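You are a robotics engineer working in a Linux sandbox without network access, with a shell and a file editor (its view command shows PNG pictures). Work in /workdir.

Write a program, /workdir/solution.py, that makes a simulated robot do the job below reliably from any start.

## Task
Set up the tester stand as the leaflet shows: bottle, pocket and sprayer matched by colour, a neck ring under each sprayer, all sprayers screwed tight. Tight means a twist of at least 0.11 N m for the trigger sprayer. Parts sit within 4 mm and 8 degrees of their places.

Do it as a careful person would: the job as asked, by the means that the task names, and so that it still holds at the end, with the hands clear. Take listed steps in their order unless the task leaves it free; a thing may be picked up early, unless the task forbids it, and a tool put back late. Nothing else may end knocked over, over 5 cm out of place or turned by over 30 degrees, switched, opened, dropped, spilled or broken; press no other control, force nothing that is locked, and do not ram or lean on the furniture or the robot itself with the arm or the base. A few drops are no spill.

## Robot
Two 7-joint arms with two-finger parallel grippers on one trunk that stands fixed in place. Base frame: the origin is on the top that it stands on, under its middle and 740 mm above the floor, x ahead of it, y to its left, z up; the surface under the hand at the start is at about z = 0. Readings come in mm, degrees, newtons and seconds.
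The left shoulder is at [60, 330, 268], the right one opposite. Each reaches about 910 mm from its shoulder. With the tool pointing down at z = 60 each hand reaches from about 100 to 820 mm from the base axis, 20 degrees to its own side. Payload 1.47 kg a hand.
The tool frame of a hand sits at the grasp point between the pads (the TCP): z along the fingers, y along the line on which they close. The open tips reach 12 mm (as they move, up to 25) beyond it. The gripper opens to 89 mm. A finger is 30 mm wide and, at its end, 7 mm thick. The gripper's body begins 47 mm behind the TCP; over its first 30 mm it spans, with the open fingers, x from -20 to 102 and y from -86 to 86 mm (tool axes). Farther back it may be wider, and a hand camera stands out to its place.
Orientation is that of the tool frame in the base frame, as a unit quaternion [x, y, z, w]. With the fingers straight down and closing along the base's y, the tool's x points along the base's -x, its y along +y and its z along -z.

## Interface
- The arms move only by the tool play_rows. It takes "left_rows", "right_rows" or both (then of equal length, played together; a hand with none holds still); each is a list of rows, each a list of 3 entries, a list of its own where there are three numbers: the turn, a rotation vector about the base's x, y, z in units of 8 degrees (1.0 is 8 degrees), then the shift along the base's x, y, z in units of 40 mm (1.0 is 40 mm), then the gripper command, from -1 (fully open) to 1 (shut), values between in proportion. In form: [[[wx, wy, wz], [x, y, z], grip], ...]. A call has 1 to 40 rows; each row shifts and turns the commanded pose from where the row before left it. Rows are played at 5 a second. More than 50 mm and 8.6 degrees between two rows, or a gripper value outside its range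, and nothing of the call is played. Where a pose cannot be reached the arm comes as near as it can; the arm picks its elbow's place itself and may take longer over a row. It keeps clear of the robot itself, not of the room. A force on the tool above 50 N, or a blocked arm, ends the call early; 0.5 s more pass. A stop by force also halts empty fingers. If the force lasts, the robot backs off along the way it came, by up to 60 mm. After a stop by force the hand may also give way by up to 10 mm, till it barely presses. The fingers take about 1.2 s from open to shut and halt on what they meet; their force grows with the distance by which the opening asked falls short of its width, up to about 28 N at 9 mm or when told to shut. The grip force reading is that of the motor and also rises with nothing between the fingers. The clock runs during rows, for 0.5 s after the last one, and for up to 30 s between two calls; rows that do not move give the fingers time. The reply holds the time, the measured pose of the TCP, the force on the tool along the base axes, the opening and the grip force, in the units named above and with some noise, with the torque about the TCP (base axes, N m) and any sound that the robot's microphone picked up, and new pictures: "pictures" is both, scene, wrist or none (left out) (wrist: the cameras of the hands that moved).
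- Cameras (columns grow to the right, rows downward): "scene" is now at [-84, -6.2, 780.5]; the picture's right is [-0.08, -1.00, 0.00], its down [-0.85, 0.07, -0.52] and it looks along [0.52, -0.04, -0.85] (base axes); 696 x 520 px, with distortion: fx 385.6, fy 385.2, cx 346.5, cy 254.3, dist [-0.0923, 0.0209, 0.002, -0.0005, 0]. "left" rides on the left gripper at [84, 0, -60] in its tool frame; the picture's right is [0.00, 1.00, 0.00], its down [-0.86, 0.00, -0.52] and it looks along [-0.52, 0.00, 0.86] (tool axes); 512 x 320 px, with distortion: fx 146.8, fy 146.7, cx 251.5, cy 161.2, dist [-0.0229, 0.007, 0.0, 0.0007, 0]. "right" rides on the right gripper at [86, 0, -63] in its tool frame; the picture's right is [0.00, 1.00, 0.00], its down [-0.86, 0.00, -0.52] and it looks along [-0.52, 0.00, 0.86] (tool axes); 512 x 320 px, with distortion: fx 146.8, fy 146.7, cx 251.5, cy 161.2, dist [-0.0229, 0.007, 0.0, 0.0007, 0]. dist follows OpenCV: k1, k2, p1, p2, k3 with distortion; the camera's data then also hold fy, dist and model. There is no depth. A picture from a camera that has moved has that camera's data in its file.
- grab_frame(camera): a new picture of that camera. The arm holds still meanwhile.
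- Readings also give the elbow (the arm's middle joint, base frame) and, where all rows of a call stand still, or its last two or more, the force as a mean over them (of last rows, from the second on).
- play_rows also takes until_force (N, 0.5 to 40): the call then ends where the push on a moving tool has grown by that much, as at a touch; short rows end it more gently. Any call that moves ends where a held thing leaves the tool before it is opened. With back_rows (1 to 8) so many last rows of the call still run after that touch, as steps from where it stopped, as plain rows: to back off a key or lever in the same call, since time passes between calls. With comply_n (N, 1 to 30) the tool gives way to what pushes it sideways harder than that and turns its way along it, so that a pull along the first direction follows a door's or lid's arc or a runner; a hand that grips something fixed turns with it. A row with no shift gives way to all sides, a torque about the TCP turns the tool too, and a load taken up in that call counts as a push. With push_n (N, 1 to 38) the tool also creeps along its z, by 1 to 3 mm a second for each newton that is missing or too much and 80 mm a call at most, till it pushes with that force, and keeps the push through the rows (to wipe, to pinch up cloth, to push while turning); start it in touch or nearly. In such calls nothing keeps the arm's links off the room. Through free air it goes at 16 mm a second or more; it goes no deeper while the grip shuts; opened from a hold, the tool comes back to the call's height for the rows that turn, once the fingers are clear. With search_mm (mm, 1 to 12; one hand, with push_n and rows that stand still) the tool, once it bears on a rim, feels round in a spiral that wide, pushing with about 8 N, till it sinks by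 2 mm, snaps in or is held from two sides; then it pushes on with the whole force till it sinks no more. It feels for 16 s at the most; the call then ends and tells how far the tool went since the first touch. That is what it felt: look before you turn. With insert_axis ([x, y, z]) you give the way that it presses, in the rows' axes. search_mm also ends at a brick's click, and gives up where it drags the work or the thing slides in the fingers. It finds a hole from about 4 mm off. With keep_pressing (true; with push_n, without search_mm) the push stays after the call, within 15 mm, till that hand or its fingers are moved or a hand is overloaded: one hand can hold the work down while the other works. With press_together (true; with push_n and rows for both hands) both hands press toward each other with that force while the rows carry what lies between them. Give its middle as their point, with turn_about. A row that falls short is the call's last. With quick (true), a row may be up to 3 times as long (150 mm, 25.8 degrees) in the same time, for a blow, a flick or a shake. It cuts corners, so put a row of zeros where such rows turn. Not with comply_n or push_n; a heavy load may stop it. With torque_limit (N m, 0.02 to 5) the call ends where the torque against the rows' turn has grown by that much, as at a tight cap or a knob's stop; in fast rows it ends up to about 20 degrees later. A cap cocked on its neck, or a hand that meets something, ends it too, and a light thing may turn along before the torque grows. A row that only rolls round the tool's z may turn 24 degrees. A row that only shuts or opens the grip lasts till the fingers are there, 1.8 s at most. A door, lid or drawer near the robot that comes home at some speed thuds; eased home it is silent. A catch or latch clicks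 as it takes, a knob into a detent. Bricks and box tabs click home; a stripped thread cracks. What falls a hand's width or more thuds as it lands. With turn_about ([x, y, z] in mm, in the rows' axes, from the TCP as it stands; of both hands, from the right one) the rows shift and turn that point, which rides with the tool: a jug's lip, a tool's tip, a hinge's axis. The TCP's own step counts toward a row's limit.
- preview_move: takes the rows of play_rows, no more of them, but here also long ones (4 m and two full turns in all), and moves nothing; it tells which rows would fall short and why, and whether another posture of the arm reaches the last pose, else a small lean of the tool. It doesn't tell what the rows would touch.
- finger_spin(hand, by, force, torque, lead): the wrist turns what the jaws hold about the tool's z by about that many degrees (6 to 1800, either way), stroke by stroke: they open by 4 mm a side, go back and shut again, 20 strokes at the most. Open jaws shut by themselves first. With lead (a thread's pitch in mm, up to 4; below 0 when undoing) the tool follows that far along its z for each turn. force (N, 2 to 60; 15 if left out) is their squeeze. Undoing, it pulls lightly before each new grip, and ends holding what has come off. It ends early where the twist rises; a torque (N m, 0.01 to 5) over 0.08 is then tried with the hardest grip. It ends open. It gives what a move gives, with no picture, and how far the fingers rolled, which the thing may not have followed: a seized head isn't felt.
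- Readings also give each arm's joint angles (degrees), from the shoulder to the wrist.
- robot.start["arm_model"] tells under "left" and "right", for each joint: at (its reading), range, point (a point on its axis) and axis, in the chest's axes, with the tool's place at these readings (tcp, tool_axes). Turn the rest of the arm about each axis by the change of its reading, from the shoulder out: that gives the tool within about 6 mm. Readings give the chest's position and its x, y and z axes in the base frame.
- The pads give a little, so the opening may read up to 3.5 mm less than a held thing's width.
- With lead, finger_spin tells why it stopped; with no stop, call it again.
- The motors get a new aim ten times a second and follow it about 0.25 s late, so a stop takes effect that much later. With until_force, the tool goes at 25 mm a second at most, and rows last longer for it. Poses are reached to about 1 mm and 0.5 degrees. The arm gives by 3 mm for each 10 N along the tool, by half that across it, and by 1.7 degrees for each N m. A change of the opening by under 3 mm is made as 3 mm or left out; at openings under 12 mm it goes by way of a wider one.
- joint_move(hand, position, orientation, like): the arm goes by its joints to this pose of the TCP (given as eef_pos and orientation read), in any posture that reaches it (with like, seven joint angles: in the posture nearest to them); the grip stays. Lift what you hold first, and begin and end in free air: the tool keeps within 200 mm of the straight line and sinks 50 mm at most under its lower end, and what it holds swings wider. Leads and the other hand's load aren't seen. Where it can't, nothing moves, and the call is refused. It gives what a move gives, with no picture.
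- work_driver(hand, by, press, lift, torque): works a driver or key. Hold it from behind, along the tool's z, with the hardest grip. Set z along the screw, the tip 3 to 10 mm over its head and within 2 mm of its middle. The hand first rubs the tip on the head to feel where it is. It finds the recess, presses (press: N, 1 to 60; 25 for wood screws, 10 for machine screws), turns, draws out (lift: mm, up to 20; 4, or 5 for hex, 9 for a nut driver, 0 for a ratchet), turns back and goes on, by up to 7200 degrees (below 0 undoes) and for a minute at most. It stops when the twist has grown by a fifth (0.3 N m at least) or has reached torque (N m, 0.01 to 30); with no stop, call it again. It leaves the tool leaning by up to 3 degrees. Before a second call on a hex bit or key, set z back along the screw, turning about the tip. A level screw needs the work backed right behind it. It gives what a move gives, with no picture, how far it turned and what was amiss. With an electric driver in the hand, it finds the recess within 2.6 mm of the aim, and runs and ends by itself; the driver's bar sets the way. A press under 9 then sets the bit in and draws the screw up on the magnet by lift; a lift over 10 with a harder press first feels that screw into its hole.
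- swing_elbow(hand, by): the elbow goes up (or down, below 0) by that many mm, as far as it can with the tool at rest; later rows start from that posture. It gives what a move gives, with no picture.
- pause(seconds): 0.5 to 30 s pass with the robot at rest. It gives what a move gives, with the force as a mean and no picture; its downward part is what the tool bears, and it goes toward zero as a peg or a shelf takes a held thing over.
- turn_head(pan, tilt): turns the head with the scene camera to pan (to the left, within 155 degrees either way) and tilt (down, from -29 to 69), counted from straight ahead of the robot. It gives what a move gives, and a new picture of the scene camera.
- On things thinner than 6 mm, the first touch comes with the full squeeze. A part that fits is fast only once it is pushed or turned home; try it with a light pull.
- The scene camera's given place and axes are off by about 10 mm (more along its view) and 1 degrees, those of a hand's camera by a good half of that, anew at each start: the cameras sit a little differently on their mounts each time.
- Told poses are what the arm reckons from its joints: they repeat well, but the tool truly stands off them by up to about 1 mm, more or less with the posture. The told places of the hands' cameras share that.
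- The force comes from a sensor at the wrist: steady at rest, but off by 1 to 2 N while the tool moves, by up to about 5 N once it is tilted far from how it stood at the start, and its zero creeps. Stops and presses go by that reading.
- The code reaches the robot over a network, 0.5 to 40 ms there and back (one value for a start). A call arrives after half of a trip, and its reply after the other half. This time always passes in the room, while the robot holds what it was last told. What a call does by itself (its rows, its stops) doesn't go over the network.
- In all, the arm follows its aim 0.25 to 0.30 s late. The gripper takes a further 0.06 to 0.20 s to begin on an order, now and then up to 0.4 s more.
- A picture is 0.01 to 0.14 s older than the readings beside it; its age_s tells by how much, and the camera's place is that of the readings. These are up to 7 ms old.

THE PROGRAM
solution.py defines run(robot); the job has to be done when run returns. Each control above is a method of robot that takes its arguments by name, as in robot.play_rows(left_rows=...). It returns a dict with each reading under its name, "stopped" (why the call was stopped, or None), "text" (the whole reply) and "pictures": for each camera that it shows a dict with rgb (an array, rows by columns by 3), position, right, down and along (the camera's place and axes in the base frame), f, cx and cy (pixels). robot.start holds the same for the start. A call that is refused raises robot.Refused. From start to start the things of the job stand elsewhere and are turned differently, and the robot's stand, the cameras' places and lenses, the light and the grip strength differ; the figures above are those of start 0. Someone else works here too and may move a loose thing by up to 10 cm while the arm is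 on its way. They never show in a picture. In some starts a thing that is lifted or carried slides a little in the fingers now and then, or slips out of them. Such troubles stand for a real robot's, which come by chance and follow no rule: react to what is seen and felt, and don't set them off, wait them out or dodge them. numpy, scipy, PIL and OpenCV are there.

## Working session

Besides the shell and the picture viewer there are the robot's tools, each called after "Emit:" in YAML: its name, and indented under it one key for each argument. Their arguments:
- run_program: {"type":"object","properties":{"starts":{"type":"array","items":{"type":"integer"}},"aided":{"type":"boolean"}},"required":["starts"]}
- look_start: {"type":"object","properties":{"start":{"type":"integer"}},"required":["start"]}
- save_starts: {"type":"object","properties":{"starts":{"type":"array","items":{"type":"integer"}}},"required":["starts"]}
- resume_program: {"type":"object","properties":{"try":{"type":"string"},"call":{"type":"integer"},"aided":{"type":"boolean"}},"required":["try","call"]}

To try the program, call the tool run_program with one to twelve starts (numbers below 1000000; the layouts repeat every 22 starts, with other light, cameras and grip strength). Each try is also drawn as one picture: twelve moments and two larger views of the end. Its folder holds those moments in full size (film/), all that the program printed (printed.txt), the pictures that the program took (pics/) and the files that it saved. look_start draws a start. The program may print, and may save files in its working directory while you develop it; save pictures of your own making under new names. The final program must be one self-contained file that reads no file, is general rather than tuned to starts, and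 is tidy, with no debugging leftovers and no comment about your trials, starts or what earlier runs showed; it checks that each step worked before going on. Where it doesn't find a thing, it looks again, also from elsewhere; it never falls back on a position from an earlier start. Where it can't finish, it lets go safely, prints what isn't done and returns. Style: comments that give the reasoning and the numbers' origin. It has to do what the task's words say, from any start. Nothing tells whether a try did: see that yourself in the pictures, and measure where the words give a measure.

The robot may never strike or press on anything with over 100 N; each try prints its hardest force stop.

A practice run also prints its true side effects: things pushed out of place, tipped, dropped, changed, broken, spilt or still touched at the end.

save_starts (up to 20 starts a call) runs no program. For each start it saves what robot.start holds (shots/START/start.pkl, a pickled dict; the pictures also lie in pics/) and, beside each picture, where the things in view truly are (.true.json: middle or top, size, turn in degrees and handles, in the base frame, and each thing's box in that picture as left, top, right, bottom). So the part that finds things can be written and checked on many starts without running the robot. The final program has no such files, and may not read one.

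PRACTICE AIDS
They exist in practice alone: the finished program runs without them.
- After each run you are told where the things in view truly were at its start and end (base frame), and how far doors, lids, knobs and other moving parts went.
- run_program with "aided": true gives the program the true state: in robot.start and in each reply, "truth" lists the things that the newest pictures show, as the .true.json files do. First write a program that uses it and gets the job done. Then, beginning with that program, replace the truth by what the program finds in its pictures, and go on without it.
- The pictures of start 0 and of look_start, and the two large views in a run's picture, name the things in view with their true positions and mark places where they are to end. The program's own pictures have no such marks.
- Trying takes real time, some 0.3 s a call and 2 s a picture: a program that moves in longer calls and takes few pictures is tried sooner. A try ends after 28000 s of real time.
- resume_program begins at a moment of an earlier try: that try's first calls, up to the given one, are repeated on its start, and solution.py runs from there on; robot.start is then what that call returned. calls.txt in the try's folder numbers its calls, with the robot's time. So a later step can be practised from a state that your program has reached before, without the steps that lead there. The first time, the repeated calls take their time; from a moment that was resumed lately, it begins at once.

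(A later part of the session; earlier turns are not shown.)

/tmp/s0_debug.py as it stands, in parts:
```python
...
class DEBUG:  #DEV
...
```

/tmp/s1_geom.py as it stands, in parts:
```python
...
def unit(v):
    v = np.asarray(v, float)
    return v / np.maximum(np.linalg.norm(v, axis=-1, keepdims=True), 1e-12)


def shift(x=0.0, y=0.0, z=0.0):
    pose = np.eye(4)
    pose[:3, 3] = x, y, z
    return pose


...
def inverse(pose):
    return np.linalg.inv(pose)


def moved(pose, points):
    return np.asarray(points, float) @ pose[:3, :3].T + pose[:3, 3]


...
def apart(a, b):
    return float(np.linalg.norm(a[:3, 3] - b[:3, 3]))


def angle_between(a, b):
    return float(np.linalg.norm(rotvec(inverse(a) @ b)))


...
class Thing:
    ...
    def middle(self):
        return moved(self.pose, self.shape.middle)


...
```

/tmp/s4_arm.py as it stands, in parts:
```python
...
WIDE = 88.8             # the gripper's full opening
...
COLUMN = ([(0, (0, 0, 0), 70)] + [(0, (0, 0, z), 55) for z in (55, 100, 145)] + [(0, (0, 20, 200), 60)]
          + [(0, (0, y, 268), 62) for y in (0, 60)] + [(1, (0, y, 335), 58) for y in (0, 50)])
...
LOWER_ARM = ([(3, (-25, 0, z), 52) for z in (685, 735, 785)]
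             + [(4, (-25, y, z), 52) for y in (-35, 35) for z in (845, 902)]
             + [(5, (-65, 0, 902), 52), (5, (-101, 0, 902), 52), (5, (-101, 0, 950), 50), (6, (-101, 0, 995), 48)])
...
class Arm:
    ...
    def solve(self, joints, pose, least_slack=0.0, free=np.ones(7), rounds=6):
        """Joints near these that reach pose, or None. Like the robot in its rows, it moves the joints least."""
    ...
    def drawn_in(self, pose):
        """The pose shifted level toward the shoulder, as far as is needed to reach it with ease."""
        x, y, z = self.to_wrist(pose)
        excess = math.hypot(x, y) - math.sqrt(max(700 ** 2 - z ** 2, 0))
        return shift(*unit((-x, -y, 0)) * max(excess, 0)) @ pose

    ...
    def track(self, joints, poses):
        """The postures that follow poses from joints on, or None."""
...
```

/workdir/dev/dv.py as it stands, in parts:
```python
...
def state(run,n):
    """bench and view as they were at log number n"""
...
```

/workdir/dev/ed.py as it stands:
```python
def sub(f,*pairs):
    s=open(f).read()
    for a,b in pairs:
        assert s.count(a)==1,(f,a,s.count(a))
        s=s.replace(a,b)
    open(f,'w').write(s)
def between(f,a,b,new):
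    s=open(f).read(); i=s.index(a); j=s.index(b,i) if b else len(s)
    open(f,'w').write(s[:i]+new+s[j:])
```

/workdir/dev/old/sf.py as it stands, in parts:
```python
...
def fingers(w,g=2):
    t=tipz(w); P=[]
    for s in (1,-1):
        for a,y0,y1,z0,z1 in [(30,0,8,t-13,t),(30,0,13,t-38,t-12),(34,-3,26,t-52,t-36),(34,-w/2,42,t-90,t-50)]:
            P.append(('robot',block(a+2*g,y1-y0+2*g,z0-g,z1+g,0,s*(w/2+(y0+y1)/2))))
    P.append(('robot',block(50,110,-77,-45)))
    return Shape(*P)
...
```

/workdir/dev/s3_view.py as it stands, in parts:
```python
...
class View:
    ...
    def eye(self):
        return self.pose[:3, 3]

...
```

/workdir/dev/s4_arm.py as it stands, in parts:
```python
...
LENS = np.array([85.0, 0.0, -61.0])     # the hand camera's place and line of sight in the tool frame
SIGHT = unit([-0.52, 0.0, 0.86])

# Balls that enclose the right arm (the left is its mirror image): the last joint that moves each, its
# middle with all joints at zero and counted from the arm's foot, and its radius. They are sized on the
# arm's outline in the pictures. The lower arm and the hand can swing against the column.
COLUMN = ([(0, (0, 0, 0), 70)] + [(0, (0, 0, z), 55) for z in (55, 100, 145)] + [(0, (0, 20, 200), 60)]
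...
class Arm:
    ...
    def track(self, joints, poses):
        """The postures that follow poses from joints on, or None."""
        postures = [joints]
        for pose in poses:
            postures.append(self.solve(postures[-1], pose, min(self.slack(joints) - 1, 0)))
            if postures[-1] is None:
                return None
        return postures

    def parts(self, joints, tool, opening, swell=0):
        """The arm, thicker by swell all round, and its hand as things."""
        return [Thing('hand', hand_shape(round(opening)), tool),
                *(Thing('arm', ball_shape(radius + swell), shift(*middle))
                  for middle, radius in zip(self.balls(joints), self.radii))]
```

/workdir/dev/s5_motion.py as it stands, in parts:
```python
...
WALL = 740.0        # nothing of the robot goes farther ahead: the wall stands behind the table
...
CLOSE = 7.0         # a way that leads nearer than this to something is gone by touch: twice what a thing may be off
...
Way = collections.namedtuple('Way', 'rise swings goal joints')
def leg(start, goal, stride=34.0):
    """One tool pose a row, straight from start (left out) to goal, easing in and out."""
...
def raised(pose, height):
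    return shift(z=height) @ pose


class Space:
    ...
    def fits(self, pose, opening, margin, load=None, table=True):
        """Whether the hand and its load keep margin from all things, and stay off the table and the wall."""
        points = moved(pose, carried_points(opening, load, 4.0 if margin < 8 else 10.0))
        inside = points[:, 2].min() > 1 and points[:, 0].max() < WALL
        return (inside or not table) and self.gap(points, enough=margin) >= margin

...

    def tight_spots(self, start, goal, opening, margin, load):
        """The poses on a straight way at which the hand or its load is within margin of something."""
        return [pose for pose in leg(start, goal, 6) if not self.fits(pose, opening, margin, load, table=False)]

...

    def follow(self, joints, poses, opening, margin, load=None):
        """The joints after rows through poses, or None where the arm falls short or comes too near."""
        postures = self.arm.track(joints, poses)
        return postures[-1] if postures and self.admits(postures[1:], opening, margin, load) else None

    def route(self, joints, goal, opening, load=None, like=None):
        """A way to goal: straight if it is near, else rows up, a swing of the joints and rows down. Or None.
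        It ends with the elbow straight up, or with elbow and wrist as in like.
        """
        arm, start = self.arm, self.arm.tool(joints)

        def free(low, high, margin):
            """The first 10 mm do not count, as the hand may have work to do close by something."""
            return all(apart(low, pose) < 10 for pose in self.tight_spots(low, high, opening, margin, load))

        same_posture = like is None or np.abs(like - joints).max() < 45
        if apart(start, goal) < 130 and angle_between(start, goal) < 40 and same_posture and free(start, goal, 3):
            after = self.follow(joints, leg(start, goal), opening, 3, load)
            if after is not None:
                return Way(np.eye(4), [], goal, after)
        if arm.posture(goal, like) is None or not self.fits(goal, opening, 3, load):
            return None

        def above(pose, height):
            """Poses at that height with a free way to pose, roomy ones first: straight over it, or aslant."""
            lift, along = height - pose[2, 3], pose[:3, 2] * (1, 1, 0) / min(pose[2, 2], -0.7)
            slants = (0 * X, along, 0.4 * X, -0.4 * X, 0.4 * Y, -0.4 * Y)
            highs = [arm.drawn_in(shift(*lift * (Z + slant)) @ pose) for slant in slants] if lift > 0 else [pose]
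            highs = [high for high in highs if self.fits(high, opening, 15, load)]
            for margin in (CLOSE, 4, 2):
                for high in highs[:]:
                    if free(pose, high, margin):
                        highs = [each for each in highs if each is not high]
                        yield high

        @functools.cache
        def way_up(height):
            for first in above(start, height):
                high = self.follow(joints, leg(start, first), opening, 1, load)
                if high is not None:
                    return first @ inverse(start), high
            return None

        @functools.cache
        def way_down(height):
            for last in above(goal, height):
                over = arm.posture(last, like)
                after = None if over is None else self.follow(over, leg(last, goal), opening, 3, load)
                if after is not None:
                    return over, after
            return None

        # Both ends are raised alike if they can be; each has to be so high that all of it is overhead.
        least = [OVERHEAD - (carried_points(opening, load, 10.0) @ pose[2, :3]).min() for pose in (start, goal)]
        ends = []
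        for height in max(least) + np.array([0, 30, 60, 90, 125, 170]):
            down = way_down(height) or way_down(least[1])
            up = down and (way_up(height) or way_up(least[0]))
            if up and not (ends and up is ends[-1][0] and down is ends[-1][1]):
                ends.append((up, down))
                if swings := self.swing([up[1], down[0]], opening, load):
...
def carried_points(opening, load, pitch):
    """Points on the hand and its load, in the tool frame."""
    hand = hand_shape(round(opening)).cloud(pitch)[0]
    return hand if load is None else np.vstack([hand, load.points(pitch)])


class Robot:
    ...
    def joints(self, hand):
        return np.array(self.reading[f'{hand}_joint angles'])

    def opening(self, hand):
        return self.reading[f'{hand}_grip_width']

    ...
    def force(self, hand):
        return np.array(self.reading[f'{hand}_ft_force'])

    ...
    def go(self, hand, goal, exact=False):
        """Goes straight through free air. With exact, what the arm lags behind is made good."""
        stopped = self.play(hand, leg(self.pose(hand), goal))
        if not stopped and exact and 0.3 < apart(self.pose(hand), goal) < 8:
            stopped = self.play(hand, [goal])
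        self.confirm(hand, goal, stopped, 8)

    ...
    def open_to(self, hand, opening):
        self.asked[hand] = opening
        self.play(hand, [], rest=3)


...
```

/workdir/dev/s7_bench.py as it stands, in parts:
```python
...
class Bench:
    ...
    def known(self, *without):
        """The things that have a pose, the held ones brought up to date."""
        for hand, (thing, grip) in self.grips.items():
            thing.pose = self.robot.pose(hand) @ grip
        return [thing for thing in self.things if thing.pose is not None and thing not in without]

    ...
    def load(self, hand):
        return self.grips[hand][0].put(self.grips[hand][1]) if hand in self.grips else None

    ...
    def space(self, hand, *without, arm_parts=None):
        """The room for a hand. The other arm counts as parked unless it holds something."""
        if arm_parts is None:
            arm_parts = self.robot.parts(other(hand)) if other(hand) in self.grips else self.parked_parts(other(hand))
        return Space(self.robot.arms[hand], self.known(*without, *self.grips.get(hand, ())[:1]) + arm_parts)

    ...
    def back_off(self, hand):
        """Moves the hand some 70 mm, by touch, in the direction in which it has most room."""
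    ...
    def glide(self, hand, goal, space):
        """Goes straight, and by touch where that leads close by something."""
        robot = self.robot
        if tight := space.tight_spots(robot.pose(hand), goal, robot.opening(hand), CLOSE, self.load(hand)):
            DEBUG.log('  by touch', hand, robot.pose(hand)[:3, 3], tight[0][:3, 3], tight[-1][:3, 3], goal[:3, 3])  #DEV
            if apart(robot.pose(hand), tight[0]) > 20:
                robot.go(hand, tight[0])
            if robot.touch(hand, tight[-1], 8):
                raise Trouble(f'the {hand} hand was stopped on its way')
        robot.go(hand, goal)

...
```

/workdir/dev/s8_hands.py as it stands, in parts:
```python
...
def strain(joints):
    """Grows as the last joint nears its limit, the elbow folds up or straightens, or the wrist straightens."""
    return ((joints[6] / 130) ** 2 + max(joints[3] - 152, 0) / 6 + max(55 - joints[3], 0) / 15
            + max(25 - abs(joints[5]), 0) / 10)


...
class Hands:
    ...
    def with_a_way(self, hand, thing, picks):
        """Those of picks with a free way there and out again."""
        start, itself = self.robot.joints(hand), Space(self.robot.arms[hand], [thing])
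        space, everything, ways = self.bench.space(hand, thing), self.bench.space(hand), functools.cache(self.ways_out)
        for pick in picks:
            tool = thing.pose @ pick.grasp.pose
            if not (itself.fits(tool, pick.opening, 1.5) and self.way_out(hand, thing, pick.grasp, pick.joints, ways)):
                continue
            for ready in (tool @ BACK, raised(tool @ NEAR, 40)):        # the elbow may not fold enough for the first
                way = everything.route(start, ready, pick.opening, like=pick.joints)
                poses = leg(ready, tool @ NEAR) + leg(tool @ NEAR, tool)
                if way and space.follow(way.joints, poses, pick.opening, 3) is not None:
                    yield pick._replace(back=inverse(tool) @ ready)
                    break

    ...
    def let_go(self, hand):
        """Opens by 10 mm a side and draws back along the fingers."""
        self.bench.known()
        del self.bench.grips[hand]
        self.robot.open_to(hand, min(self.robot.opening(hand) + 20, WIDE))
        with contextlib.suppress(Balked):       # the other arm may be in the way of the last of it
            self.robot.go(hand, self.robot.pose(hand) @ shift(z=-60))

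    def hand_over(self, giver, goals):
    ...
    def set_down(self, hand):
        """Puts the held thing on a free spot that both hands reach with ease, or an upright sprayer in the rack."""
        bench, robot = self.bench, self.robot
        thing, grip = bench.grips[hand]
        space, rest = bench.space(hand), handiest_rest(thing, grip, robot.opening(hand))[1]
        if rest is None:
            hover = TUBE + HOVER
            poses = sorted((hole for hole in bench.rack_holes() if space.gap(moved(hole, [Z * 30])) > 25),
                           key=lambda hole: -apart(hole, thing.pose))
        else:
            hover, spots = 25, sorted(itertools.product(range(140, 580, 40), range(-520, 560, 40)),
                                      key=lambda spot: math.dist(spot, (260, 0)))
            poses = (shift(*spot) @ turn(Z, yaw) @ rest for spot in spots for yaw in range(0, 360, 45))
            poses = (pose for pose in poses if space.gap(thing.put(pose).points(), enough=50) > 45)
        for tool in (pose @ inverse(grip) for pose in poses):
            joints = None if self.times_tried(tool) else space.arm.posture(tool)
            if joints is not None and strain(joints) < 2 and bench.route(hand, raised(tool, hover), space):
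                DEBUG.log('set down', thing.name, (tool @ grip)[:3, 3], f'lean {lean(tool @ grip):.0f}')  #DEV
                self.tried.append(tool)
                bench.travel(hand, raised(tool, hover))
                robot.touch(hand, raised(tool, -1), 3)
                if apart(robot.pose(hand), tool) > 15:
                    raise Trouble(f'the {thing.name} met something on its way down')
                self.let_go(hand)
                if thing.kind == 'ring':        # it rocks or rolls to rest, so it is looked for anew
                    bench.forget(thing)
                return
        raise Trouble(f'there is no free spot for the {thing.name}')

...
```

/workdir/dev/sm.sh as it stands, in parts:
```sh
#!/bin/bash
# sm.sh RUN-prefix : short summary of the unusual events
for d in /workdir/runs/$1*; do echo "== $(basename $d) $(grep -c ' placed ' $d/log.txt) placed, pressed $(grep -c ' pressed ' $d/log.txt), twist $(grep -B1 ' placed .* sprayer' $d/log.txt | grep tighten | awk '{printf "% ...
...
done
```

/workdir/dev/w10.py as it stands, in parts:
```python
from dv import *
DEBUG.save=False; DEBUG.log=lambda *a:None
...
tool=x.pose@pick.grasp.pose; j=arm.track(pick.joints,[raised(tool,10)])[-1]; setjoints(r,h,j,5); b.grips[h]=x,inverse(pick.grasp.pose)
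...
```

View /tmp/o.png

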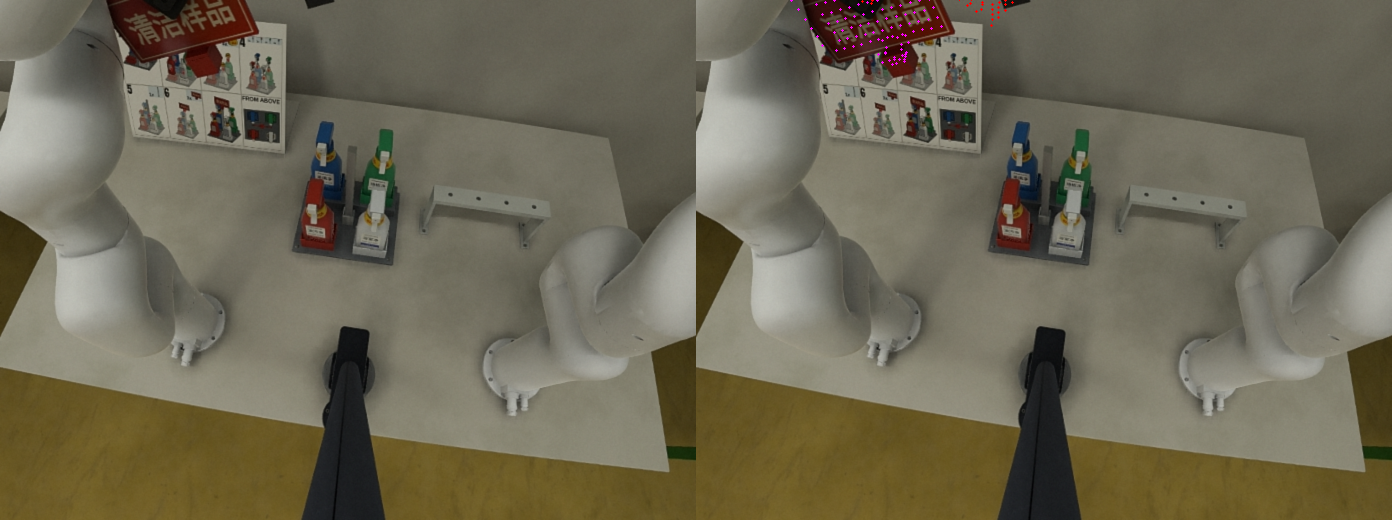

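```bash
cd /workdir/dev; export OMP_NUM_THREADS=1; python - <<'E'
from ed import *
sub('s4_arm.py',
('''        """The postures that follow poses from joints on, or None."""
        postures = [joints]
''','''        """The postures that follow poses from joints on, or None. A straight elbow is to fold the usual way."""
        postures = [np.r_[joints[:3], max(joints[3], 30), joints[4:]]]
'''),
("The lower arm and the hand can swing against the column.","The lower arm can swing against the column."))
between('s5_motion.py','    def tight_spots','    def follow','''    def gaps(self, start, goal, opening, load):
        """Poses on a straight way, each with the room that the hand and its load have there."""
        points = carried_points(opening, load, 4.0)
        return ((pose, self.gap(moved(pose, points), enough=CLOSE)) for pose in leg(start, goal, 6))

    def roomiest(self, options, opening, load):
        """Of options (start, goal, outcome), the outcome of the first roomy way, else of the least tight one.

        The first 10 mm do not count, as the hand has work to do close by things.
        """
        best, most = None, 2.0
        for start, goal, outcome in options:
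            room = CLOSE
            for pose, gap in self.gaps(start, goal, opening, load):
                room = min(room, gap) if apart(start, pose) > 10 else room
                if room <= most:
                    break
            else:
                best, most = outcome, room
            if most == CLOSE:
                break
        return best

    def admits(self, postures, opening, margin, load=None):
        """Whether the whole arm is clear of all things and of itself in these postures."""
        arm, column, lower = self.arm, slice(len(COLUMN)), slice(-len(LOWER_ARM), None)
        above_wrist = arm.carrier < 5
        for posture in postures[::-1]:
            balls, radii, pose = arm.balls(posture), arm.radii, arm.tool(posture)
            hand = moved(pose, carried_points(opening, load, 10.0))
            if (np.min(cdist(balls[lower], balls[column]) - radii[lower, None] - radii[column]) < 0
                    or np.min(cdist(hand, balls[column]) - radii[column]) < 3
                    or np.min(cdist(hand, balls[above_wrist][column.stop:]) - radii[above_wrist][column.stop:]) < 20
                    or np.min(balls[lower, 2] - radii[lower]) < 10 or np.max(balls[:, 0] + radii) > WALL + 40
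                    or self.gap(balls[column.stop:], radii[column.stop:]) < 10
                    or not self.fits(pose, opening, margin, load)):
                return False
        return True

''')
between('s5_motion.py','''
        def free(low''','''        # Both ends are raised alike''','''        same_posture = like is None or np.abs(like - joints).max() < 45
        if apart(start, goal) < 130 and angle_between(start, goal) < 40 and same_posture:
            after = self.follow(joints, leg(start, goal), opening, 3, load)
            if after is not None and self.roomiest([(start, goal, True)], opening, load):
                return Way(np.eye(4), [], goal, after)
        if arm.posture(goal, like) is None or not self.fits(goal, opening, 3, load):
            return None

        def above(pose, height):
            """Free poses at that height: straight over pose, back along the fingers, and aslant to four sides."""
            lift, along = height - pose[2, 3], pose[:3, 2] * (1, 1, 0) / min(pose[2, 2], -0.7)
            slants = (0 * X, along, 0.4 * X, -0.4 * X, 0.4 * Y, -0.4 * Y)
            highs = [arm.drawn_in(shift(*lift * (Z + slant)) @ pose) for slant in slants] if lift > 0 else [pose]
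            return (high for high in highs if self.fits(high, opening, 15, load))

        def ways_up(height):
            for first in above(start, height):
                high = self.follow(joints, leg(start, first), opening, 1, load)
                if high is not None:
                    yield start, first, (first @ inverse(start), high)

        def ways_down(height):
            for last in above(goal, height):
                over = arm.posture(last, like)
                after = None if over is None else self.follow(over, leg(last, goal), opening, 3, load)
                if after is not None:
                    yield goal, last, (over, after)

        way_up = functools.cache(lambda height: self.roomiest(ways_up(height), opening, load))
        way_down = functools.cache(lambda height: self.roomiest(ways_down(height), opening, load))
''')
sub('s7_bench.py',
('''        if tight := space.tight_spots(robot.pose(hand), goal, robot.opening(hand), CLOSE, self.load(hand)):
''','''        gaps = space.gaps(robot.pose(hand), goal, robot.opening(hand), self.load(hand))
        if tight := [pose for pose, gap in gaps if gap < CLOSE]:
'''))
sub('s8_hands.py',
('''    """Grows as the last joint nears its limit, the elbow folds up or straightens, or the wrist straightens."""
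    return ((joints[6] / 130) ** 2 + max(joints[3] - 152, 0) / 6 + max(55 - joints[3], 0) / 15
            + max(25 - abs(joints[5]), 0) / 10)
''','''    """Grows as the last joint nears its limit, or as the elbow or the wrist folds up or straightens."""
    return ((joints[6] / 130) ** 2 + max(joints[3] - 152, 0) / 6 + max(55 - joints[3], 0) / 15
            + max(joints[5] - 115, 0) / 20 + max(25 - abs(joints[5]), 0) / 10)
'''),
('''        space, everything, ways = self.bench.space(hand, thing), self.bench.space(hand), functools.cache(self.ways_out)
''','''        space, everything, ways = self.bench.space(hand, thing), self.bench.space(hand), functools.cache(self.ways_out)
        if not everything.route(start, space.arm.tool(space.arm.parked), self.robot.opening(hand)):
            start = space.arm.parked        # the hand is in a tight spot, and will back off first
'''),
('''        """Opens by 10 mm a side and draws back along the fingers."""
        self.bench.known()
        del self.bench.grips[hand]
        self.robot.open_to(hand, min(self.robot.opening(hand) + 20, WIDE))
        with contextlib.suppress(Balked):       # the other arm may be in the way of the last of it
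            self.robot.go(hand, self.robot.pose(hand) @ shift(z=-60))
''','''        """Opens by 10 mm a side and draws back along the fingers, as far as the arm can."""
        robot = self.robot
        self.bench.known()
        del self.bench.grips[hand]
        robot.open_to(hand, min(robot.opening(hand) + 20, WIDE))
        way = robot.arms[hand].retreat(robot.joints(hand), robot.pose(hand))
        with contextlib.suppress(Balked):       # the other arm may be in the way of the last of it
            robot.go(hand, robot.pose(hand) @ shift(z=-way))
'''),
('''            if joints is not None and strain(joints) < 2 and bench.route(hand, raised(tool, hover), space):
''','''            if (joints is not None and strain(joints) < 2 and space.arm.retreat(joints, tool) == RETREAT
                    and bench.route(hand, raised(tool, hover), space)):
'''))
sub('s4_arm.py',
('''    def parts(self, joints''','''    def retreat(self, joints, tool):
        """How far, up to RETREAT, the tool can be drawn back along its fingers."""
        poses = [tool @ shift(z=-way) for way in range(10, RETREAT + 1, 10)]
        return 10 * next(count for count in range(len(poses), -1, -1) if self.track(joints, poses[:count]))

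    def parts(self, joints'''),
('''SIGHT = unit([-0.52, 0.0, 0.86])
''','''SIGHT = unit([-0.52, 0.0, 0.86])
RETREAT = 60            # drawn back so far, the fingers are clear of what they have let go
'''))
E
cat > w12.py <<'E'
from dv import *
DEBUG.save=False; DEBUG.log=lambda *a:None
r,b,v=state('047_start103',50); h='right'; arm=r.arms[h]
print(r.joints(h),r.pose(h)[:3,3],r.pose(h)[:3,2],r.opening(h))
t=time.time(); w=b.route(h,arm.tool(arm.parked),b.space(h)); print(w and (w.rise[:3,3],np.array(w.swings)),'%.1fs'%(time.time()-t))
sp=b.space(h); start=arm.tool(r.joints(h))
for d in (Z,Z+0.4*Y,Z-0.4*Y,Z+.4*X,Z-.4*X):
    f=arm.drawn_in(shift(*200*d)@start); T=arm.track(r.joints(h),leg(start,f)); print(f[:3,3],T and T[-1],np.array([g for _,g in sp.gaps(start,f,r.opening(h),None)])[:14])
r.touch=lambda h,g,f:print('touch',(g-r.pose(h))[:3,3]); b.back_off(h)
# hand against own arm as the wrist folds
for j6 in range(60,180,15):
    j=np.array([0,0,0,90,0,j6,0.]); o=[]
    for j7 in (0,90,180):
        j[6]=j7; B=arm.balls(j); m=(arm.carrier<5); m[:len(COLUMN)]=False
        o.append(np.min(cdist(moved(arm.tool(j),carried_points(WIDE,None,10.)),B[m])-arm.radii[m]))
    print(j6,np.array(o),end='; ')
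for j6 in (-30,-60,-80):
    j=np.array([0,0,0,90,0,j6,180.]); B=arm.balls(j); print(j6,np.min(cdist(moved(arm.tool(j),carried_points(WIDE,None,10.)),B[m])-arm.radii[m]))
E
python w12.py; python w10.py; python w9.py | sed -n 2,3p
```

```text
[ 64.   82.3   2.5  19.3   1.3 127.5  73.4] [268.  138.   43.3] [-0.4 -0.7 -0.7] 24.2
(array([-68.7,  -0. , 171.8]), array([[ -6.3,  22.2,   2.4,  67.9,   3. , 114.1,  40.8],
       [-80. , -12. ,   0. ,  97. ,   0. ,  95. ,  -0. ]])) 0.5s
[262.9 127.  244. ] None [2.  4.8 inf inf inf inf inf inf inf inf inf inf inf inf]
[235.1 139.4 244. ] None [2.1 5.  inf inf inf inf inf inf inf inf inf inf inf inf]
[268.1  57.8 244. ] [ 60.4  39.2   1.7  63.4  -0.  126.6  69.9] [2.4 5.3 inf inf inf inf inf inf inf inf inf inf inf inf]
[322.4  95.1 244. ] None [1.8 4.5 inf inf inf inf inf inf inf inf inf inf inf inf]
[188.1 137.8 244. ] [ 68.3  57.2   5.3  32.9   7.3 138.2  84. ] [2.5 5.5 inf inf inf inf inf inf inf inf inf inf inf inf]
touch [-53.1 -11.   44.2]
60 [54.2 51.8 51.2]; 75 [53.9 51.5 50.9]; 90 [53.5 51.1 50.5]; 105 [53.1 50.7 50.1]; 120 [52.7 50.2 49.6]; 135 [46.5 39.2 35.1]; 150 [31.3 24.2 10. ]; 165 [  1.1 -16.9 -32.7]; -30 51.28785201160598
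-60 50.58061968561705
-80 50.02500462368137
[350.3  60.7 354.2] (array([-0.,  0., 95.]), 6) 0.8s
[[121.8 -43.   10.5 122.  -22.9 150.4 -36.2]
 [ 95.4 -43.    7.9 124.4  -3.2 133.   -3.7]
 [ 69.1 -43.    5.3 126.9  16.4 115.6  28.8]
 [ 42.8 -43.    2.6 129.3  36.1  98.1  61.3]
 [ 16.5 -43.1   0.  131.7  55.7  80.7  93.9]
 [ 16.5 -35.1   0.  131.7  55.7  72.7  93.9]]
[350.3  39.6 354.2] (array([-0.,  0., 95.]), 3) 0.5s
[[121.8 -65.   10.5 127.  -22.9 137.4 -36.2]
 [ 63.4  -0.1   0.   57.1 -38.6 138.8 -48.8]
 [ 63.4  29.9   0.   52.1 -38.6 143.8 -48.8]]
left [128.5  -0.4   0.  155.  -19.9  78.7 -10.3] 3.6666666666666665 2.4s
[350.7  61.4 353.3]
(array([ -0.,  -0., 345.]), array([[130. , -33.7,   3. , 115.7, -24.6, 148.4, -32.3],
       [101.6, -36. ,   2.2, 119.7,  -4.6, 131.4,  -0.7],
       [ 73.2, -38.4,   1.5, 123.7,  15.4, 114.5,  30.9],
       [ 44.8, -40.7,   0.7, 127.8,  35.5,  97.6,  62.5],
       [ 16.4, -43.1,   0. , 131.8,  55.5,  80.6,  94.1],
       [ 16.4, -35.1,   0. , 131.8,  55.5,  72.6,  94.1]])) 0.7s
[350.7  61.4 353.3] [ 18.3 -34.5   0.  143.5  59.6  64.5  84. ] True
[350.8  40.7 353.4] [ 61.7  24.3   0.   73.4 -29.9 129.7 -37.4] True
 [ 175.  118.  175.  181.  175.  178.  175.]]
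tool [ 310.1 -273.9   41.1] 151.9358378562319 slack 1.5999999999999943
```

```bash
cd /workdir/dev; sed -n '/9246s/,$p' ../runs/047_start103/log.txt | grep -E 'pick|over|down|touch|TROUBLE|placed|way' | sed -e 's/  */ /g' | cut -c1-170; grep -h 'by touch' ../runs/047*/log.txt | sed -e 's/  */ /g' | cut -c1-170; grep -E 'pick|placed' ../runs/047_start66/log.txt | sed -e 's/  */ /g' | cut -c1-45 | tr '\n' ';' | cut -c1-1500
```

```text
[ 59 9246s] pick red sprayer left [236.1 104.7 33.7] tilt 25 26.20 3.08 [ 59. 6. 0. 147. -14. 52. 70.]
[ 60 9294s] hand over red sprayer [244.3 43.6 202.8]
[ 64 9470s] placed red sprayer [-0.69 -0.01 0.06] [-0.04 -0.04 -0.53] 0.81 off [-0.7 -0. -0.3] t 1585.40
[ 64 9489s] pick green sprayer right [ 493.1 -142.5 34.9] tilt 24 26.20 3.58 [ 16. 28. 0. 113. 23. 56. -63.]
[ 65 9522s] hand over green sprayer [464.2 58.1 181.5]
[ 69 9707s] placed green sprayer [ 0.05 0.77 -0.01] [-0.07 -0.19 -0.08] 0.78 off [-1. 0.1 -0.4] t 1824.40
[ 69 9710s] pick blue sprayer right [ 378.5 -431. 176.3] tilt 0 48 0.00 [-18. -23. 0. 148. 0. 55. -17.]
[ 73 9899s] placed blue sprayer [-0.75 0.32 0.05] [-0.09 -0.03 -0.02] 0.78 off [-1.3 -0.4 -0.3] t 2021.30
[ 73 9910s] pick post right [167.9 -98.2 32. ] tilt 25 38 1.67 [ 68. 3. 0. 151. -6. 52. -6.]
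[ 73 9919s] by touch right [122.1 -64.9 234.9] [173.8 -65. 106.3] [174.5 -65. 104.5] [174.5 -65. 104.5]
[ 74 9946s] hand over post [248.9 -58.1 300.8]
[ 82 10079s] placed post [ 0.48 -0.2 -0.02] [0.05 0.16 0.06] 0.73 off [ 0.6 -0.4 -0. ] t 2185.70
[ 82 10080s] pick sign left [105.3 121.2 85.2] tilt 20 26.60 1.33 [ 90. -26. 0. 166. -17. 55. 147.]
[ 85 10126s] by touch left [351.6 -97. 354.9] [351.6 -96.8 355.9] [351.6 -96.8 355.9] [351.4 -95.8 361.2]
[ 88 10158s] placed sign [-0.95 0.71 0. ] [-0.08 0.6 0.01] 0.87 off [ 0. 0.2 -0.5] t 2273.90
[ 26 496s] by touch left [408.6 -42.6 237.8] [408.6 -42.4 239.2] [408.6 -42. 242.1] [408.5 -40.8 250.6]
[ 30 577s] by touch right [ 312.5 -274. 39.8] [ 311.8 -274. 41.7] [ 308.1 -274. 50.9] [ 230.4 -274. 245.2]
[ 73 9919s] by touch right [122.1 -64.9 234.9] [173.8 -65. 106.3] [174.5 -65. 104.5] [174.5 -65. 104.5]
[ 85 10126s] by touch left [351.6 -97. 354.9] [351.6 -96.8 355.9] [351.6 -96.8 355.9] [351.4 -95.8 361.2]
[ 18 384s] by touch left [ 273.1 -175.8 220.7] [ 273.8 -175.8 222.4] [ 273.8 -175.8 222.4] [ 293.2 -175.8 271. ]
[ 34 657s] by touch right [165.4 -83.6 209.6] [165.6 -83.6 108.2] [165.6 -83.6 108.2] [165.6 -83.6 108.2]
[ 15 317s] pick white bottle left [232.9 244.;[ 18 371s] placed white bottle [ 0.53 -0.27 0;[ 18 374s] pick red bottle left [447.4 239.7 ;[ 23 459s] placed red bottle [-0.35 -0.22 -0.;[ 23 463s] pick green bottle left [380.5 350.;[ 28 512s] pick green bottle left [341.2 234.;[ 32 659s] placed green bottle [-0.64 0.1 0.0;[ 32 662s] pick blue bottle left [361.6 150.5;[ 35 713s] placed blue bottle [-0.22 -0.48 0.;[ 35 718s] pick ring right [ 315.4 -308. 26.9;[ 38 767s] placed ring [-0.44 1.05 0. ] [ 0.0;[ 38 771s] pick ring right [ 201.9 -243.4 31.;[ 41 810s] placed ring [ 0.51 -0.18 -0. ] [ 0;[ 41 815s] pick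 ring right [ 277.2 -381.2 31.;[ 44 857s] placed ring [ 0.29 0.39 -0.01] [ 0;[ 44 860s] pick ring right [ 331.6 -453.9 31.;[ 47 903s] placed ring [-0.15 0.16 0.02] [ 0.;[ 47 908s] pick white sprayer right [ 429.2 -;[ 53 1160s] placed white sprayer [ 0.11 -0. 0;[ 53 1163s] pick red sprayer right [ 427. -43;[ 59 1452s] placed red sprayer [0.32 1.06 0.0;[ 59 1482s] pick green sprayer right [ 376.8 ;[ 64 1776s] placed green sprayer [ 0. 0.2 -0.;[ 64 1798s] pick blue sprayer right [ 550.7 -;[ 69 2039s] placed blue sprayer [ 0.07 0.25 -;[ 69 2048s] pick post right [253.4 -50.2 28. ;[ 76 2182s] placed post [ 0.34 0.04 -0.01] [0;[ 76 2184s] pick sign left [504.6 359.5 81.6];[ 80 2230s] placed sign [-0.05 -0.51 -0.02] [;
```

```bash
cd /workdir/dev; mkdir -p old/v12; cp s?_*.py old/v12/; python build.py final >/dev/null; awk 'length>120' ../solution.py; python build.py
```

```text
2338 lines
```

Emit:
run_program:
  starts: [103,98,90,93]
  aided: true

```text
start 103: the program ran to its end; ended at 1983 s after 1043 calls; force stops 0; side effects: none; picture: runs/048_start103/film.png
truly, at the start (base frame, mm): spray bottle middle [331.0, 100.0, 80.0], turned 133.0 degrees; neck ring middle [315.0, -278.0, 9.0], turned 106.0 degrees; spray bottle middle [405.0, 333.0, 80.0], turned 173.0 degrees; neck ring middle [232.0, -355.0, 9.0], turned -32.0 degrees; spray bottle middle [475.0, 130.0, 80.0], turned 15.0 degrees; neck ring middle [302.0, -353.0, 9.0], turned -13.0 degrees; spray bottle middle [312.0, 261.0, 80.0], turned -159.0 degrees; neck ring middle [313.0, -526.0, 9.0], turned -136.0 degrees; square post middle [164.0, -103.0, 8.0], turned -119.0 degrees; tester sign middle [107.0, 124.0, 45.0], turned 45.0 degrees; trigger sprayer middle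 [372.0, -430.0, 96.0], turned -90.0 degrees; trigger sprayer middle [464.0, -202.0, 18.0], turned -118.0 degrees; trigger sprayer middle [404.0, -471.0, 18.0], turned -48.0 degrees; trigger sprayer middle [454.0, -386.0, 18.0], turned 125.0 degrees; leaflet middle [630.0, 318.0, 133.0], turned -89.0 degrees
truly, at the end (base frame, mm): spray bottle middle [408.0, -42.0, 118.0], turned 87.0 degrees; neck ring middle [409.0, -41.0, 173.0], turned 9.0 degrees; spray bottle middle [408.0, -158.0, 118.0], turned 87.0 degrees; neck ring middle [292.0, -42.0, 143.0], turned 76.0 degrees; spray bottle middle [292.0, -42.0, 88.0], turned -93.0 degrees; neck ring middle [408.0, -159.0, 173.0], turned -118.0 degrees; spray bottle middle [292.0, -158.0, 88.0], turned 87.0 degrees; neck ring middle [293.0, -158.0, 143.0], turned 16.0 degrees; square post middle [350.0, -100.0, 133.0], turned -90.0 degrees; tester sign middle [349.0, -100.0, 283.0], turned 90.0 degrees; trigger sprayer middle [400.0, -42.0, 158.0], turned -88.0 degrees; trigger sprayer middle [400.0, -159.0, 158.0], turned -88.0 degrees; trigger sprayer middle [284.0, -42.0, 128.0], turned -89.0 degrees; trigger sprayer middle [284.0, -159.0, 128.0], turned -89.0 degrees

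start 98: the program ran to its end; ended at 1528 s after 826 calls; force stops 0; side effects: none; picture: runs/048_start98/film.png
truly, at the start (base frame, mm): spray bottle middle [316.0, 246.0, 80.0], turned -102.0 degrees; neck ring middle [148.0, -102.0, 9.0], turned 155.0 degrees; spray bottle middle [345.0, 468.0, 80.0], turned -145.0 degrees; neck ring middle [132.0, -172.0, 9.0], turned 86.0 degrees; spray bottle middle [419.0, 267.0, 80.0], turned 43.0 degrees; neck ring middle [289.0, -201.0, 9.0], turned -170.0 degrees; spray bottle middle [449.0, 360.0, 80.0], turned 178.0 degrees; neck ring middle [217.0, -312.0, 9.0], turned -66.0 degrees; square post middle [185.0, 93.0, 8.0], turned -96.0 degrees; tester sign middle [50.0, 187.0, 45.0], turned 28.0 degrees; trigger sprayer middle [372.0, -280.0, 96.0], turned -90.0 degrees; trigger sprayer middle [557.0, 84.0, 18.0], turned 86.0 degrees; trigger sprayer middle [372.0, -340.0, 96.0], turned -90.0 degrees; trigger sprayer middle [372.0, -220.0, 96.0], turned -90.0 degrees
truly, at the end (base frame, mm): spray bottle middle [408.0, 108.0, 118.0], turned -93.0 degrees; neck ring middle [409.0, -8.0, 173.0], turned 92.0 degrees; spray bottle middle [408.0, -8.0, 118.0], turned 87.0 degrees; neck ring middle [292.0, 109.0, 143.0], turned 80.0 degrees; spray bottle middle [292.0, 108.0, 88.0], turned 87.0 degrees; neck ring middle [407.0, 108.0, 173.0], turned 91.0 degrees; spray bottle middle [292.0, -8.0, 88.0], turned 87.0 degrees; neck ring middle [292.0, -9.0, 143.0], turned -58.0 degrees; square post middle [350.0, 50.0, 133.0], turned -90.0 degrees; tester sign middle [350.0, 50.0, 283.0], turned -90.0 degrees; trigger sprayer middle [400.0, 108.0, 158.0], turned -89.0 degrees; trigger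 sprayer middle [400.0, -8.0, 158.0], turned -89.0 degrees; trigger sprayer middle [284.0, 108.0, 128.0], turned -90.0 degrees; trigger sprayer middle [284.0, -8.0, 128.0], turned -91.0 degrees

start 90: the program ran to its end; ended at 1653 s after 875 calls; force stops 1, the hardest at 50 N; side effects: none; picture: runs/048_start90/film.png
truly, at the start (base frame, mm): spray bottle middle [339.0, 250.0, 80.0], turned -114.0 degrees; neck ring middle [303.0, -175.0, 9.0], turned 32.0 degrees; spray bottle middle [360.0, 452.0, 80.0], turned -162.0 degrees; neck ring middle [233.0, -251.0, 9.0], turned 99.0 degrees; spray bottle middle [514.0, 249.0, 80.0], turned -63.0 degrees; neck ring middle [196.0, -361.0, 9.0], turned -167.0 degrees; spray bottle middle [238.0, 328.0, 80.0], turned -32.0 degrees; neck ring middle [321.0, -372.0, 9.0], turned 54.0 degrees; square post middle [240.0, 25.0, 8.0], turned -91.0 degrees; tester sign middle [143.0, 102.0, 45.0], turned -102.0 degrees; trigger sprayer middle [323.0, -293.0, 18.0], turned 5.0 degrees; trigger sprayer middle [411.0, -120.0, 18.0], turned 168.0 degrees; trigger sprayer middle [427.0, -433.0, 15.0], turned -120.0 degrees; trigger sprayer middle [422.0, -220.0, 96.0], turned -90.0 degrees; leaflet middle [667.0, 441.0, 133.0], turned -89.0 degrees
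truly, at the end (base frame, mm): spray bottle middle [458.0, 108.0, 118.0], turned -93.0 degrees; neck ring middle [457.0, 108.0, 173.0], turned 63.0 degrees; spray bottle middle [458.0, -8.0, 118.0], turned 87.0 degrees; neck ring middle [457.0, -9.0, 173.0], turned 114.0 degrees; spray bottle middle [342.0, 108.0, 88.0], turned -93.0 degrees; neck ring middle [343.0, -8.0, 143.0], turned -98.0 degrees; spray bottle middle [342.0, -8.0, 88.0], turned -93.0 degrees; neck ring middle [343.0, 108.0, 143.0], turned 141.0 degrees; square post middle [400.0, 50.0, 133.0], turned 90.0 degrees; tester sign middle [400.0, 50.0, 283.0], turned -90.0 degrees; trigger sprayer middle [450.0, 107.0, 158.0], turned -88.0 degrees; trigger sprayer middle [450.0, -9.0, 158.0], turned -88.0 degrees; trigger sprayer middle [334.0, 108.0, 128.0], turned -89.0 degrees; trigger sprayer middle [334.0, -8.0, 128.0], turned -90.0 degrees

start 93: the program ran to its end; ended at 1684 s after 895 calls; force stops 0; side effects: none; picture: runs/048_start93/film.png
truly, at the start (base frame, mm): spray bottle middle [366.0, 196.0, 80.0], turned 152.0 degrees; neck ring middle [299.0, -146.0, 9.0], turned -78.0 degrees; spray bottle middle [461.0, 402.0, 80.0], turned -123.0 degrees; neck ring middle [130.0, -89.0, 9.0], turned -105.0 degrees; spray bottle middle [502.0, 245.0, 80.0], turned -62.0 degrees; neck ring middle [93.0, -234.0, 9.0], turned -24.0 degrees; spray bottle middle [255.0, 297.0, 80.0], turned -92.0 degrees; neck ring middle [259.0, -317.0, 9.0], turned 119.0 degrees; square post middle [230.0, 52.0, 8.0], turned -107.0 degrees; tester sign middle [233.0, 406.0, 45.0], turned -162.0 degrees; trigger sprayer middle [409.0, -307.0, 18.0], turned 127.0 degrees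; trigger sprayer middle [422.0, -160.0, 96.0], turned -90.0 degrees; trigger sprayer middle [400.0, -443.0, 18.0], turned 166.0 degrees; trigger sprayer middle [422.0, -220.0, 96.0], turned -90.0 degrees; leaflet middle [670.0, 484.0, 133.0], turned -88.0 degrees
truly, at the end (base frame, mm): spray bottle middle [458.0, 108.0, 118.0], turned 87.0 degrees; neck ring middle [458.0, 109.0, 173.0], turned -14.0 degrees; spray bottle middle [458.0, -8.0, 118.0], turned -93.0 degrees; neck ring middle [458.0, -9.0, 173.0], turned -131.0 degrees; spray bottle middle [342.0, 108.0, 88.0], turned -93.0 degrees; neck ring middle [342.0, 108.0, 143.0], turned -45.0 degrees; spray bottle middle [342.0, -8.0, 88.0], turned -93.0 degrees; neck ring middle [342.0, -8.0, 143.0], turned 113.0 degrees; square post middle [400.0, 50.0, 133.0], turned -90.0 degrees; tester sign middle [400.0, 50.0, 283.0], turned 90.0 degrees; trigger sprayer middle [450.0, 109.0, 158.0], turned -93.0 degrees; trigger sprayer middle [450.0, -7.0, 158.0], turned -91.0 degrees; trigger sprayer middle [334.0, 107.0, 128.0], turned -89.0 degrees; trigger sprayer middle [334.0, -8.0, 128.0], turned -88.0 degrees
```

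```bash
cd /workdir/dev; W=260 ./sm.sh 048 14 3; grep -B7 -A4 'passed its limit' ../runs/048_start90/log.txt | sed -e 's/  */ /g' | cut -c1-280
```

```text
== 048_start103 14 placed, pressed 4, twist 1075/0.17 1074/0.17 1074/0.17 1074/0.17  [ 87 2234s] 
[49 1030s] set down red sprayer [286.8 145. 16.3] lean 92
[49 1084s] no way right [129.5 -724.9 425.8]
[49 1084s] back off right [20.3 51.4 43.] 27351.93
[75 2076s] TROUBLE the sign on the post - the sign is not to be seen in the left hand t 1810.50
[82 2148s] TROUBLE the sign on the post - the sign is not to be seen in the left hand t 1877.00
[83 2153s] set down sign [180. 0. -0.] lean 0
== 048_start90 14 placed, pressed 1, twist 1076/0.17 1074/0.16 1074/0.17 1074/0.18  [ 75 1913s] 
[58 1466s] TROUBLE the blue sprayer tight on its bottle - the right hand was stopped in row 4 (right hand): the force on the tool passed its limit at 50 N (the readings are from after the stop); the commanded pose is now the measured one t 1202.80
[59 1469s] back off right [-40.4 -20.1 53.5] 0.23
== 048_start93 14 placed, pressed 0, twist 1074/0.18 1074/0.17 1076/0.19 1078/0.18  [ 74 1840s] 
[28 427s] TROUBLE a ring on the blue bottle - the right hand did not get hold of the ring t 319.00
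[58 1356s] set down blue sprayer [233.2 -185. 16.3] lean 92
[30 444s] find ring [271.3 -90.2 9.] lean 0 [0.71 0. 0. 0. 0.] off [-0.7 -0.2 -0.]
== 048_start98 14 placed, pressed 1, twist 1078/0.17 1076/0.17 1076/0.17 1076/0.18  [ 71 1722s] 
[67 1666s] balked, by rows left [71.9 236.1 313.4]
[ 56 1402s] tighten 1066.04 0.11 9.34
[ 56 1410s] tighten 1068.45 0.12 6.93
[ 56 1417s] tighten 1070.75 0.14 4.64
[ 56 1424s] tighten 1073.62 0.17 1.77
[ 57 1428s] placed green sprayer [-0.72 -0.04 -0.02] [-0.02 -0.23 -0.06] 0.78 off [-1.4 -0.2 -0.5] t 1169.50
[ 57 1445s] pick blue sprayer right [ 261.2 -305.6 39.2] tilt 24 26.20 2.83 [ 6. -8. 0. 161. 1. 51. 0.]
[ 58 1465s] see blue sprayer [-0.67 0.7 0.17] 0.77 off [-1.1 1.8 0.4]
[ 58 1466s] TROUBLE the blue sprayer tight on its bottle - the right hand was stopped in row 4 (right hand): the force on the tool passed its limit at 50 N (the readings are from after the stop); the commanded pose is now the measured one t 1202.80
[ 59 1469s] back off right [-40.4 -20.1 53.5] 0.23
[ 59 1489s] pick blue sprayer right [ 276.9 -303.2 34.7] tilt 5 26.20 1.08 [ 7. -21. 0. 175. 1. 31. 1.]
[ 60 1502s] see blue sprayer [ 0.17 -0.05 -0.15] 0.82 off [-0.9 1.7 0.2]
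[ 60 1507s] gripped blue sprayer 3.90 [ 0.3 0.4 -0.1] [-0.33 0.79 0.86]
```

```bash
cd /workdir/dev; export OMP_NUM_THREADS=1; cat > w13.py <<'E'
from dv import *
DEBUG.save=False; DEBUG.log=lambda *a:None
r,b,v=state('048_start90',58); h='right'; arm=r.arms[h]; print('view',r.joints(h),r.pose(h)[:3,3],r.pose(h)[:3,2],r.pose(h)[:3,0]); P0=r.pose(h); j0=r.joints(h)
im0=pickle.load(open(glob.glob('/workdir/runs/048_start90/snap057*')[0],'rb'))['pic']['rgb'][:,:,::-1]
r,b,v=state('048_start90',59); print('after',r.joints(h),r.pose(h)[:3,3],r.force(h))
d=pickle.load(open(glob.glob('/workdir/runs/048_start90/snap058*')[0],'rb')); im=d['pic']['rgb'][:,:,::-1]
for k in (0,10,20,30,38,60,80):
    p=P0@shift(z=k); j=arm.solve(j0,p,-50,rounds=20); H=moved(p,carried_points(26,None,4.)); B=arm.balls(j)
    dd=cdist(H,B[:18])-arm.radii[:18]; i=np.unravel_index(dd.argmin(),dd.shape)
    g={t.name:round(cdist(H[::3],t.points()).min()) for t in b.known() if np.linalg.norm(t.middle()-p[:3,3])<300}
    print(k,j,'own %.1f ball %d'%(dd.min(),i[1]),H[i[0]],{k:v for k,v in g.items() if v<40})
cv2.imwrite('/tmp/o.png',np.hstack([cv2.resize(im[200:,376:],(640,640)),cv2.resize(im0[::-1,::-1],(1024,640))]))
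E
python w13.py; sed -n '/set down red/,+6p' ../runs/048_start103/log.txt | sed -e 's/  */ /g' | cut -c1-200;  sed -n '/pick sign/,$p' ../runs/048_start103/log.txt | sed -e 's/  */ /g' | cut -c1-200
```

```text
view [  5.3 -18.3   0.6 153.7   1.1  69.3   0.4] [ 278.5 -304.3  117.5] [-0.4 -0.  -0.9] [ 0.9  0.1 -0.4]
after [  5.3 -14.5   0.6 155.5   1.2  63.6   0.4] [ 278.7 -304.1   91.4] [ 0.4  0.5 -0.3]
0 [  5.2 -18.3   0.5 153.7   1.1  69.2   0.4] own 141.7 ball 2 [ 256.5 -319.   100.6] {'rack': 13}
10 [  5.3 -18.    0.6 155.2   1.1  67.4   0.4] own 137.8 ball 2 [ 252.4 -319.3   91.6] {'rack': 13}
20 [  5.3 -17.5   0.6 156.5   1.2  65.5   0.4] own 134.2 ball 2 [ 248.2 -319.5   82.5] {'rack': 13}
30 [  5.3 -16.9   0.6 157.9   1.2  63.6   0.4] own 128.3 ball 0 [ 244.1 -319.8   73.4] {'rack': 15}
38 [  5.3 -16.3   0.6 158.9   1.2  62.    0.4] own 122.6 ball 0 [ 240.7 -320.    66.1] {'rack': 18, 'blue sprayer': 35}
60 [  5.4 -14.4   0.7 161.6   1.3  57.3   0.3] own 107.8 ball 0 [ 231.6 -320.6   46.1] {'rack': 33, 'blue sprayer': 17}
80 [  5.4 -12.1   0.7 163.9   1.5  52.8   0.3] own 95.8 ball 0 [ 223.3 -321.1   27.9] {'blue sprayer': 10}
[ 49 1030s] set down red sprayer [286.8 145. 16.3] lean 92
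[ 49 1068s] pick red sprayer left [339.3 92.9 31.4] tilt 2 26.20 1.08 [ 40. 4. 0. 152. 1. 22. -6.]
[ 49 1084s] no way right [ 129.5 -724.9 425.8]
[ 49 1084s] back off right [20.3 51.4 43. ] 27351.93
[ 50 1098s] see red sprayer [-0.64 0.46 -0.17] 0.75 off [ 0.1 -0.5 -1.1]
[ 50 1102s] gripped red sprayer 3.90 [ 0.2 -0.2 0.1] [0.45 0.07 0.3 ]
[ 50 1114s] hand over red sprayer [239.8 49.6 194.9]
[ 71 2027s] pick sign left [104.7 120.6 85.2] tilt 20 26.60 1.33 [ 90. -26. 0. 166. -17. 55. 147.]
[ 72 2034s] see sign [-5.2 -2.9 -0. ] 0.70 off [10.5 13.8 -1.5]
[ 72 2035s] pick sign left [100. 117.3 85.2] tilt 20 26.60 1.33 [ 90. -23. 0. 164. -14. 56. 153.]
[ 73 2038s] see sign [-0.02 0.02 -0. ] 0.65 off [10.5 13.8 -1.5]
[ 73 2043s] gripped sign 4.70 [-0.6 0.6 0. ] [ 0.05 0.2 -0.35]
[ 75 2076s] held sign [ 0.4 -0.3 8.9] [ 0.07 1.42 -0.1 ] 0.28 17 off [ 0.7 -14.7 2. ] off [ 1. -16.9 -6.3]
[ 75 2076s] TROUBLE the sign on the post - the sign is not to be seen in the left hand t 1810.50
[ 78 2101s] held sign [ 2.5 -0.1 12.4] [-0.03 1.73 0.29] 0.33 17 off [ 0.3 -15.1 2.7] off [ 0.3 -20.3 -8.1]
[ 78 2102s] line up post [ 0.31 -0.31 -0. ] 0.58 miss 13.08 off [ 0.6 -0.8 -0. ]
[ 78 2102s] by touch left [351.4 -96.8 355.1] [351.4 -96.2 356.9] [351.3 -95. 360.5] [351.2 -93.1 366. ]
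[ 80 2125s] held sign [-1.79 -0.18 2.35] [ 0.03 -1.2 0.22] 0.31 17 off [ 0.4 -19.8 -8.7] off [ 0.5 -19.7 -11.5]
[ 80 2125s] line up post [ 0.08 0.25 -0. ] 0.63 miss 5.01 off [ 0.4 -0.3 -0. ]
[ 82 2148s] held sign [-1.97 -0.05 -1.25] [ 0.02 -1.33 -0. ] 0.28 17 off [ 1. -19.9 -10.9] off [ 1. -18.6 -10.4]
[ 82 2148s] TROUBLE the sign on the post - the sign is not to be seen in the left hand t 1877.00
[ 83 2153s] set down sign [180. 0. -0.] lean 0
[ 83 2171s] pick sign right [180.2 -0.2 80.3] tilt 0 26.60 0.00 [ 70. -7. 0. 152. -0. 34. -20.]
[ 83 2174s] by touch left [180.1 -29. 154. ] [179.4 -29. 155.8] [179.4 -29. 155.8] [147.6 -29. 235.3]
[ 84 2185s] see sign [4.2 0.3 0. ] 0.84 off [ 0.6 -0.9 -1.8]
[ 84 2190s] gripped sign 4.70 [-0.7 0.1 -0.6] [0.15 0.39 0.02]
[ 86 2223s] held sign [ 0.62 -0.28 -1.54] [0.18 0.15 0.01] 0.87 1 off [ 0. -0.5 -1.7] off [-0.1 0. -0.2]
[ 86 2223s] line up post [-0.12 0.81 0.01] 0.67 miss 1.46 off [ 0.2 0.3 -0. ]
[ 86 2231s] lowered [ 0.68 -0.16 0.33] [-0.5 0. -0.4]
[ 87 2234s] placed sign [-1.78 0.07 0.02] [-0.05 -0. -0.12] 0.91 off [-0. -0.7 -0.5] t 1975.10
```

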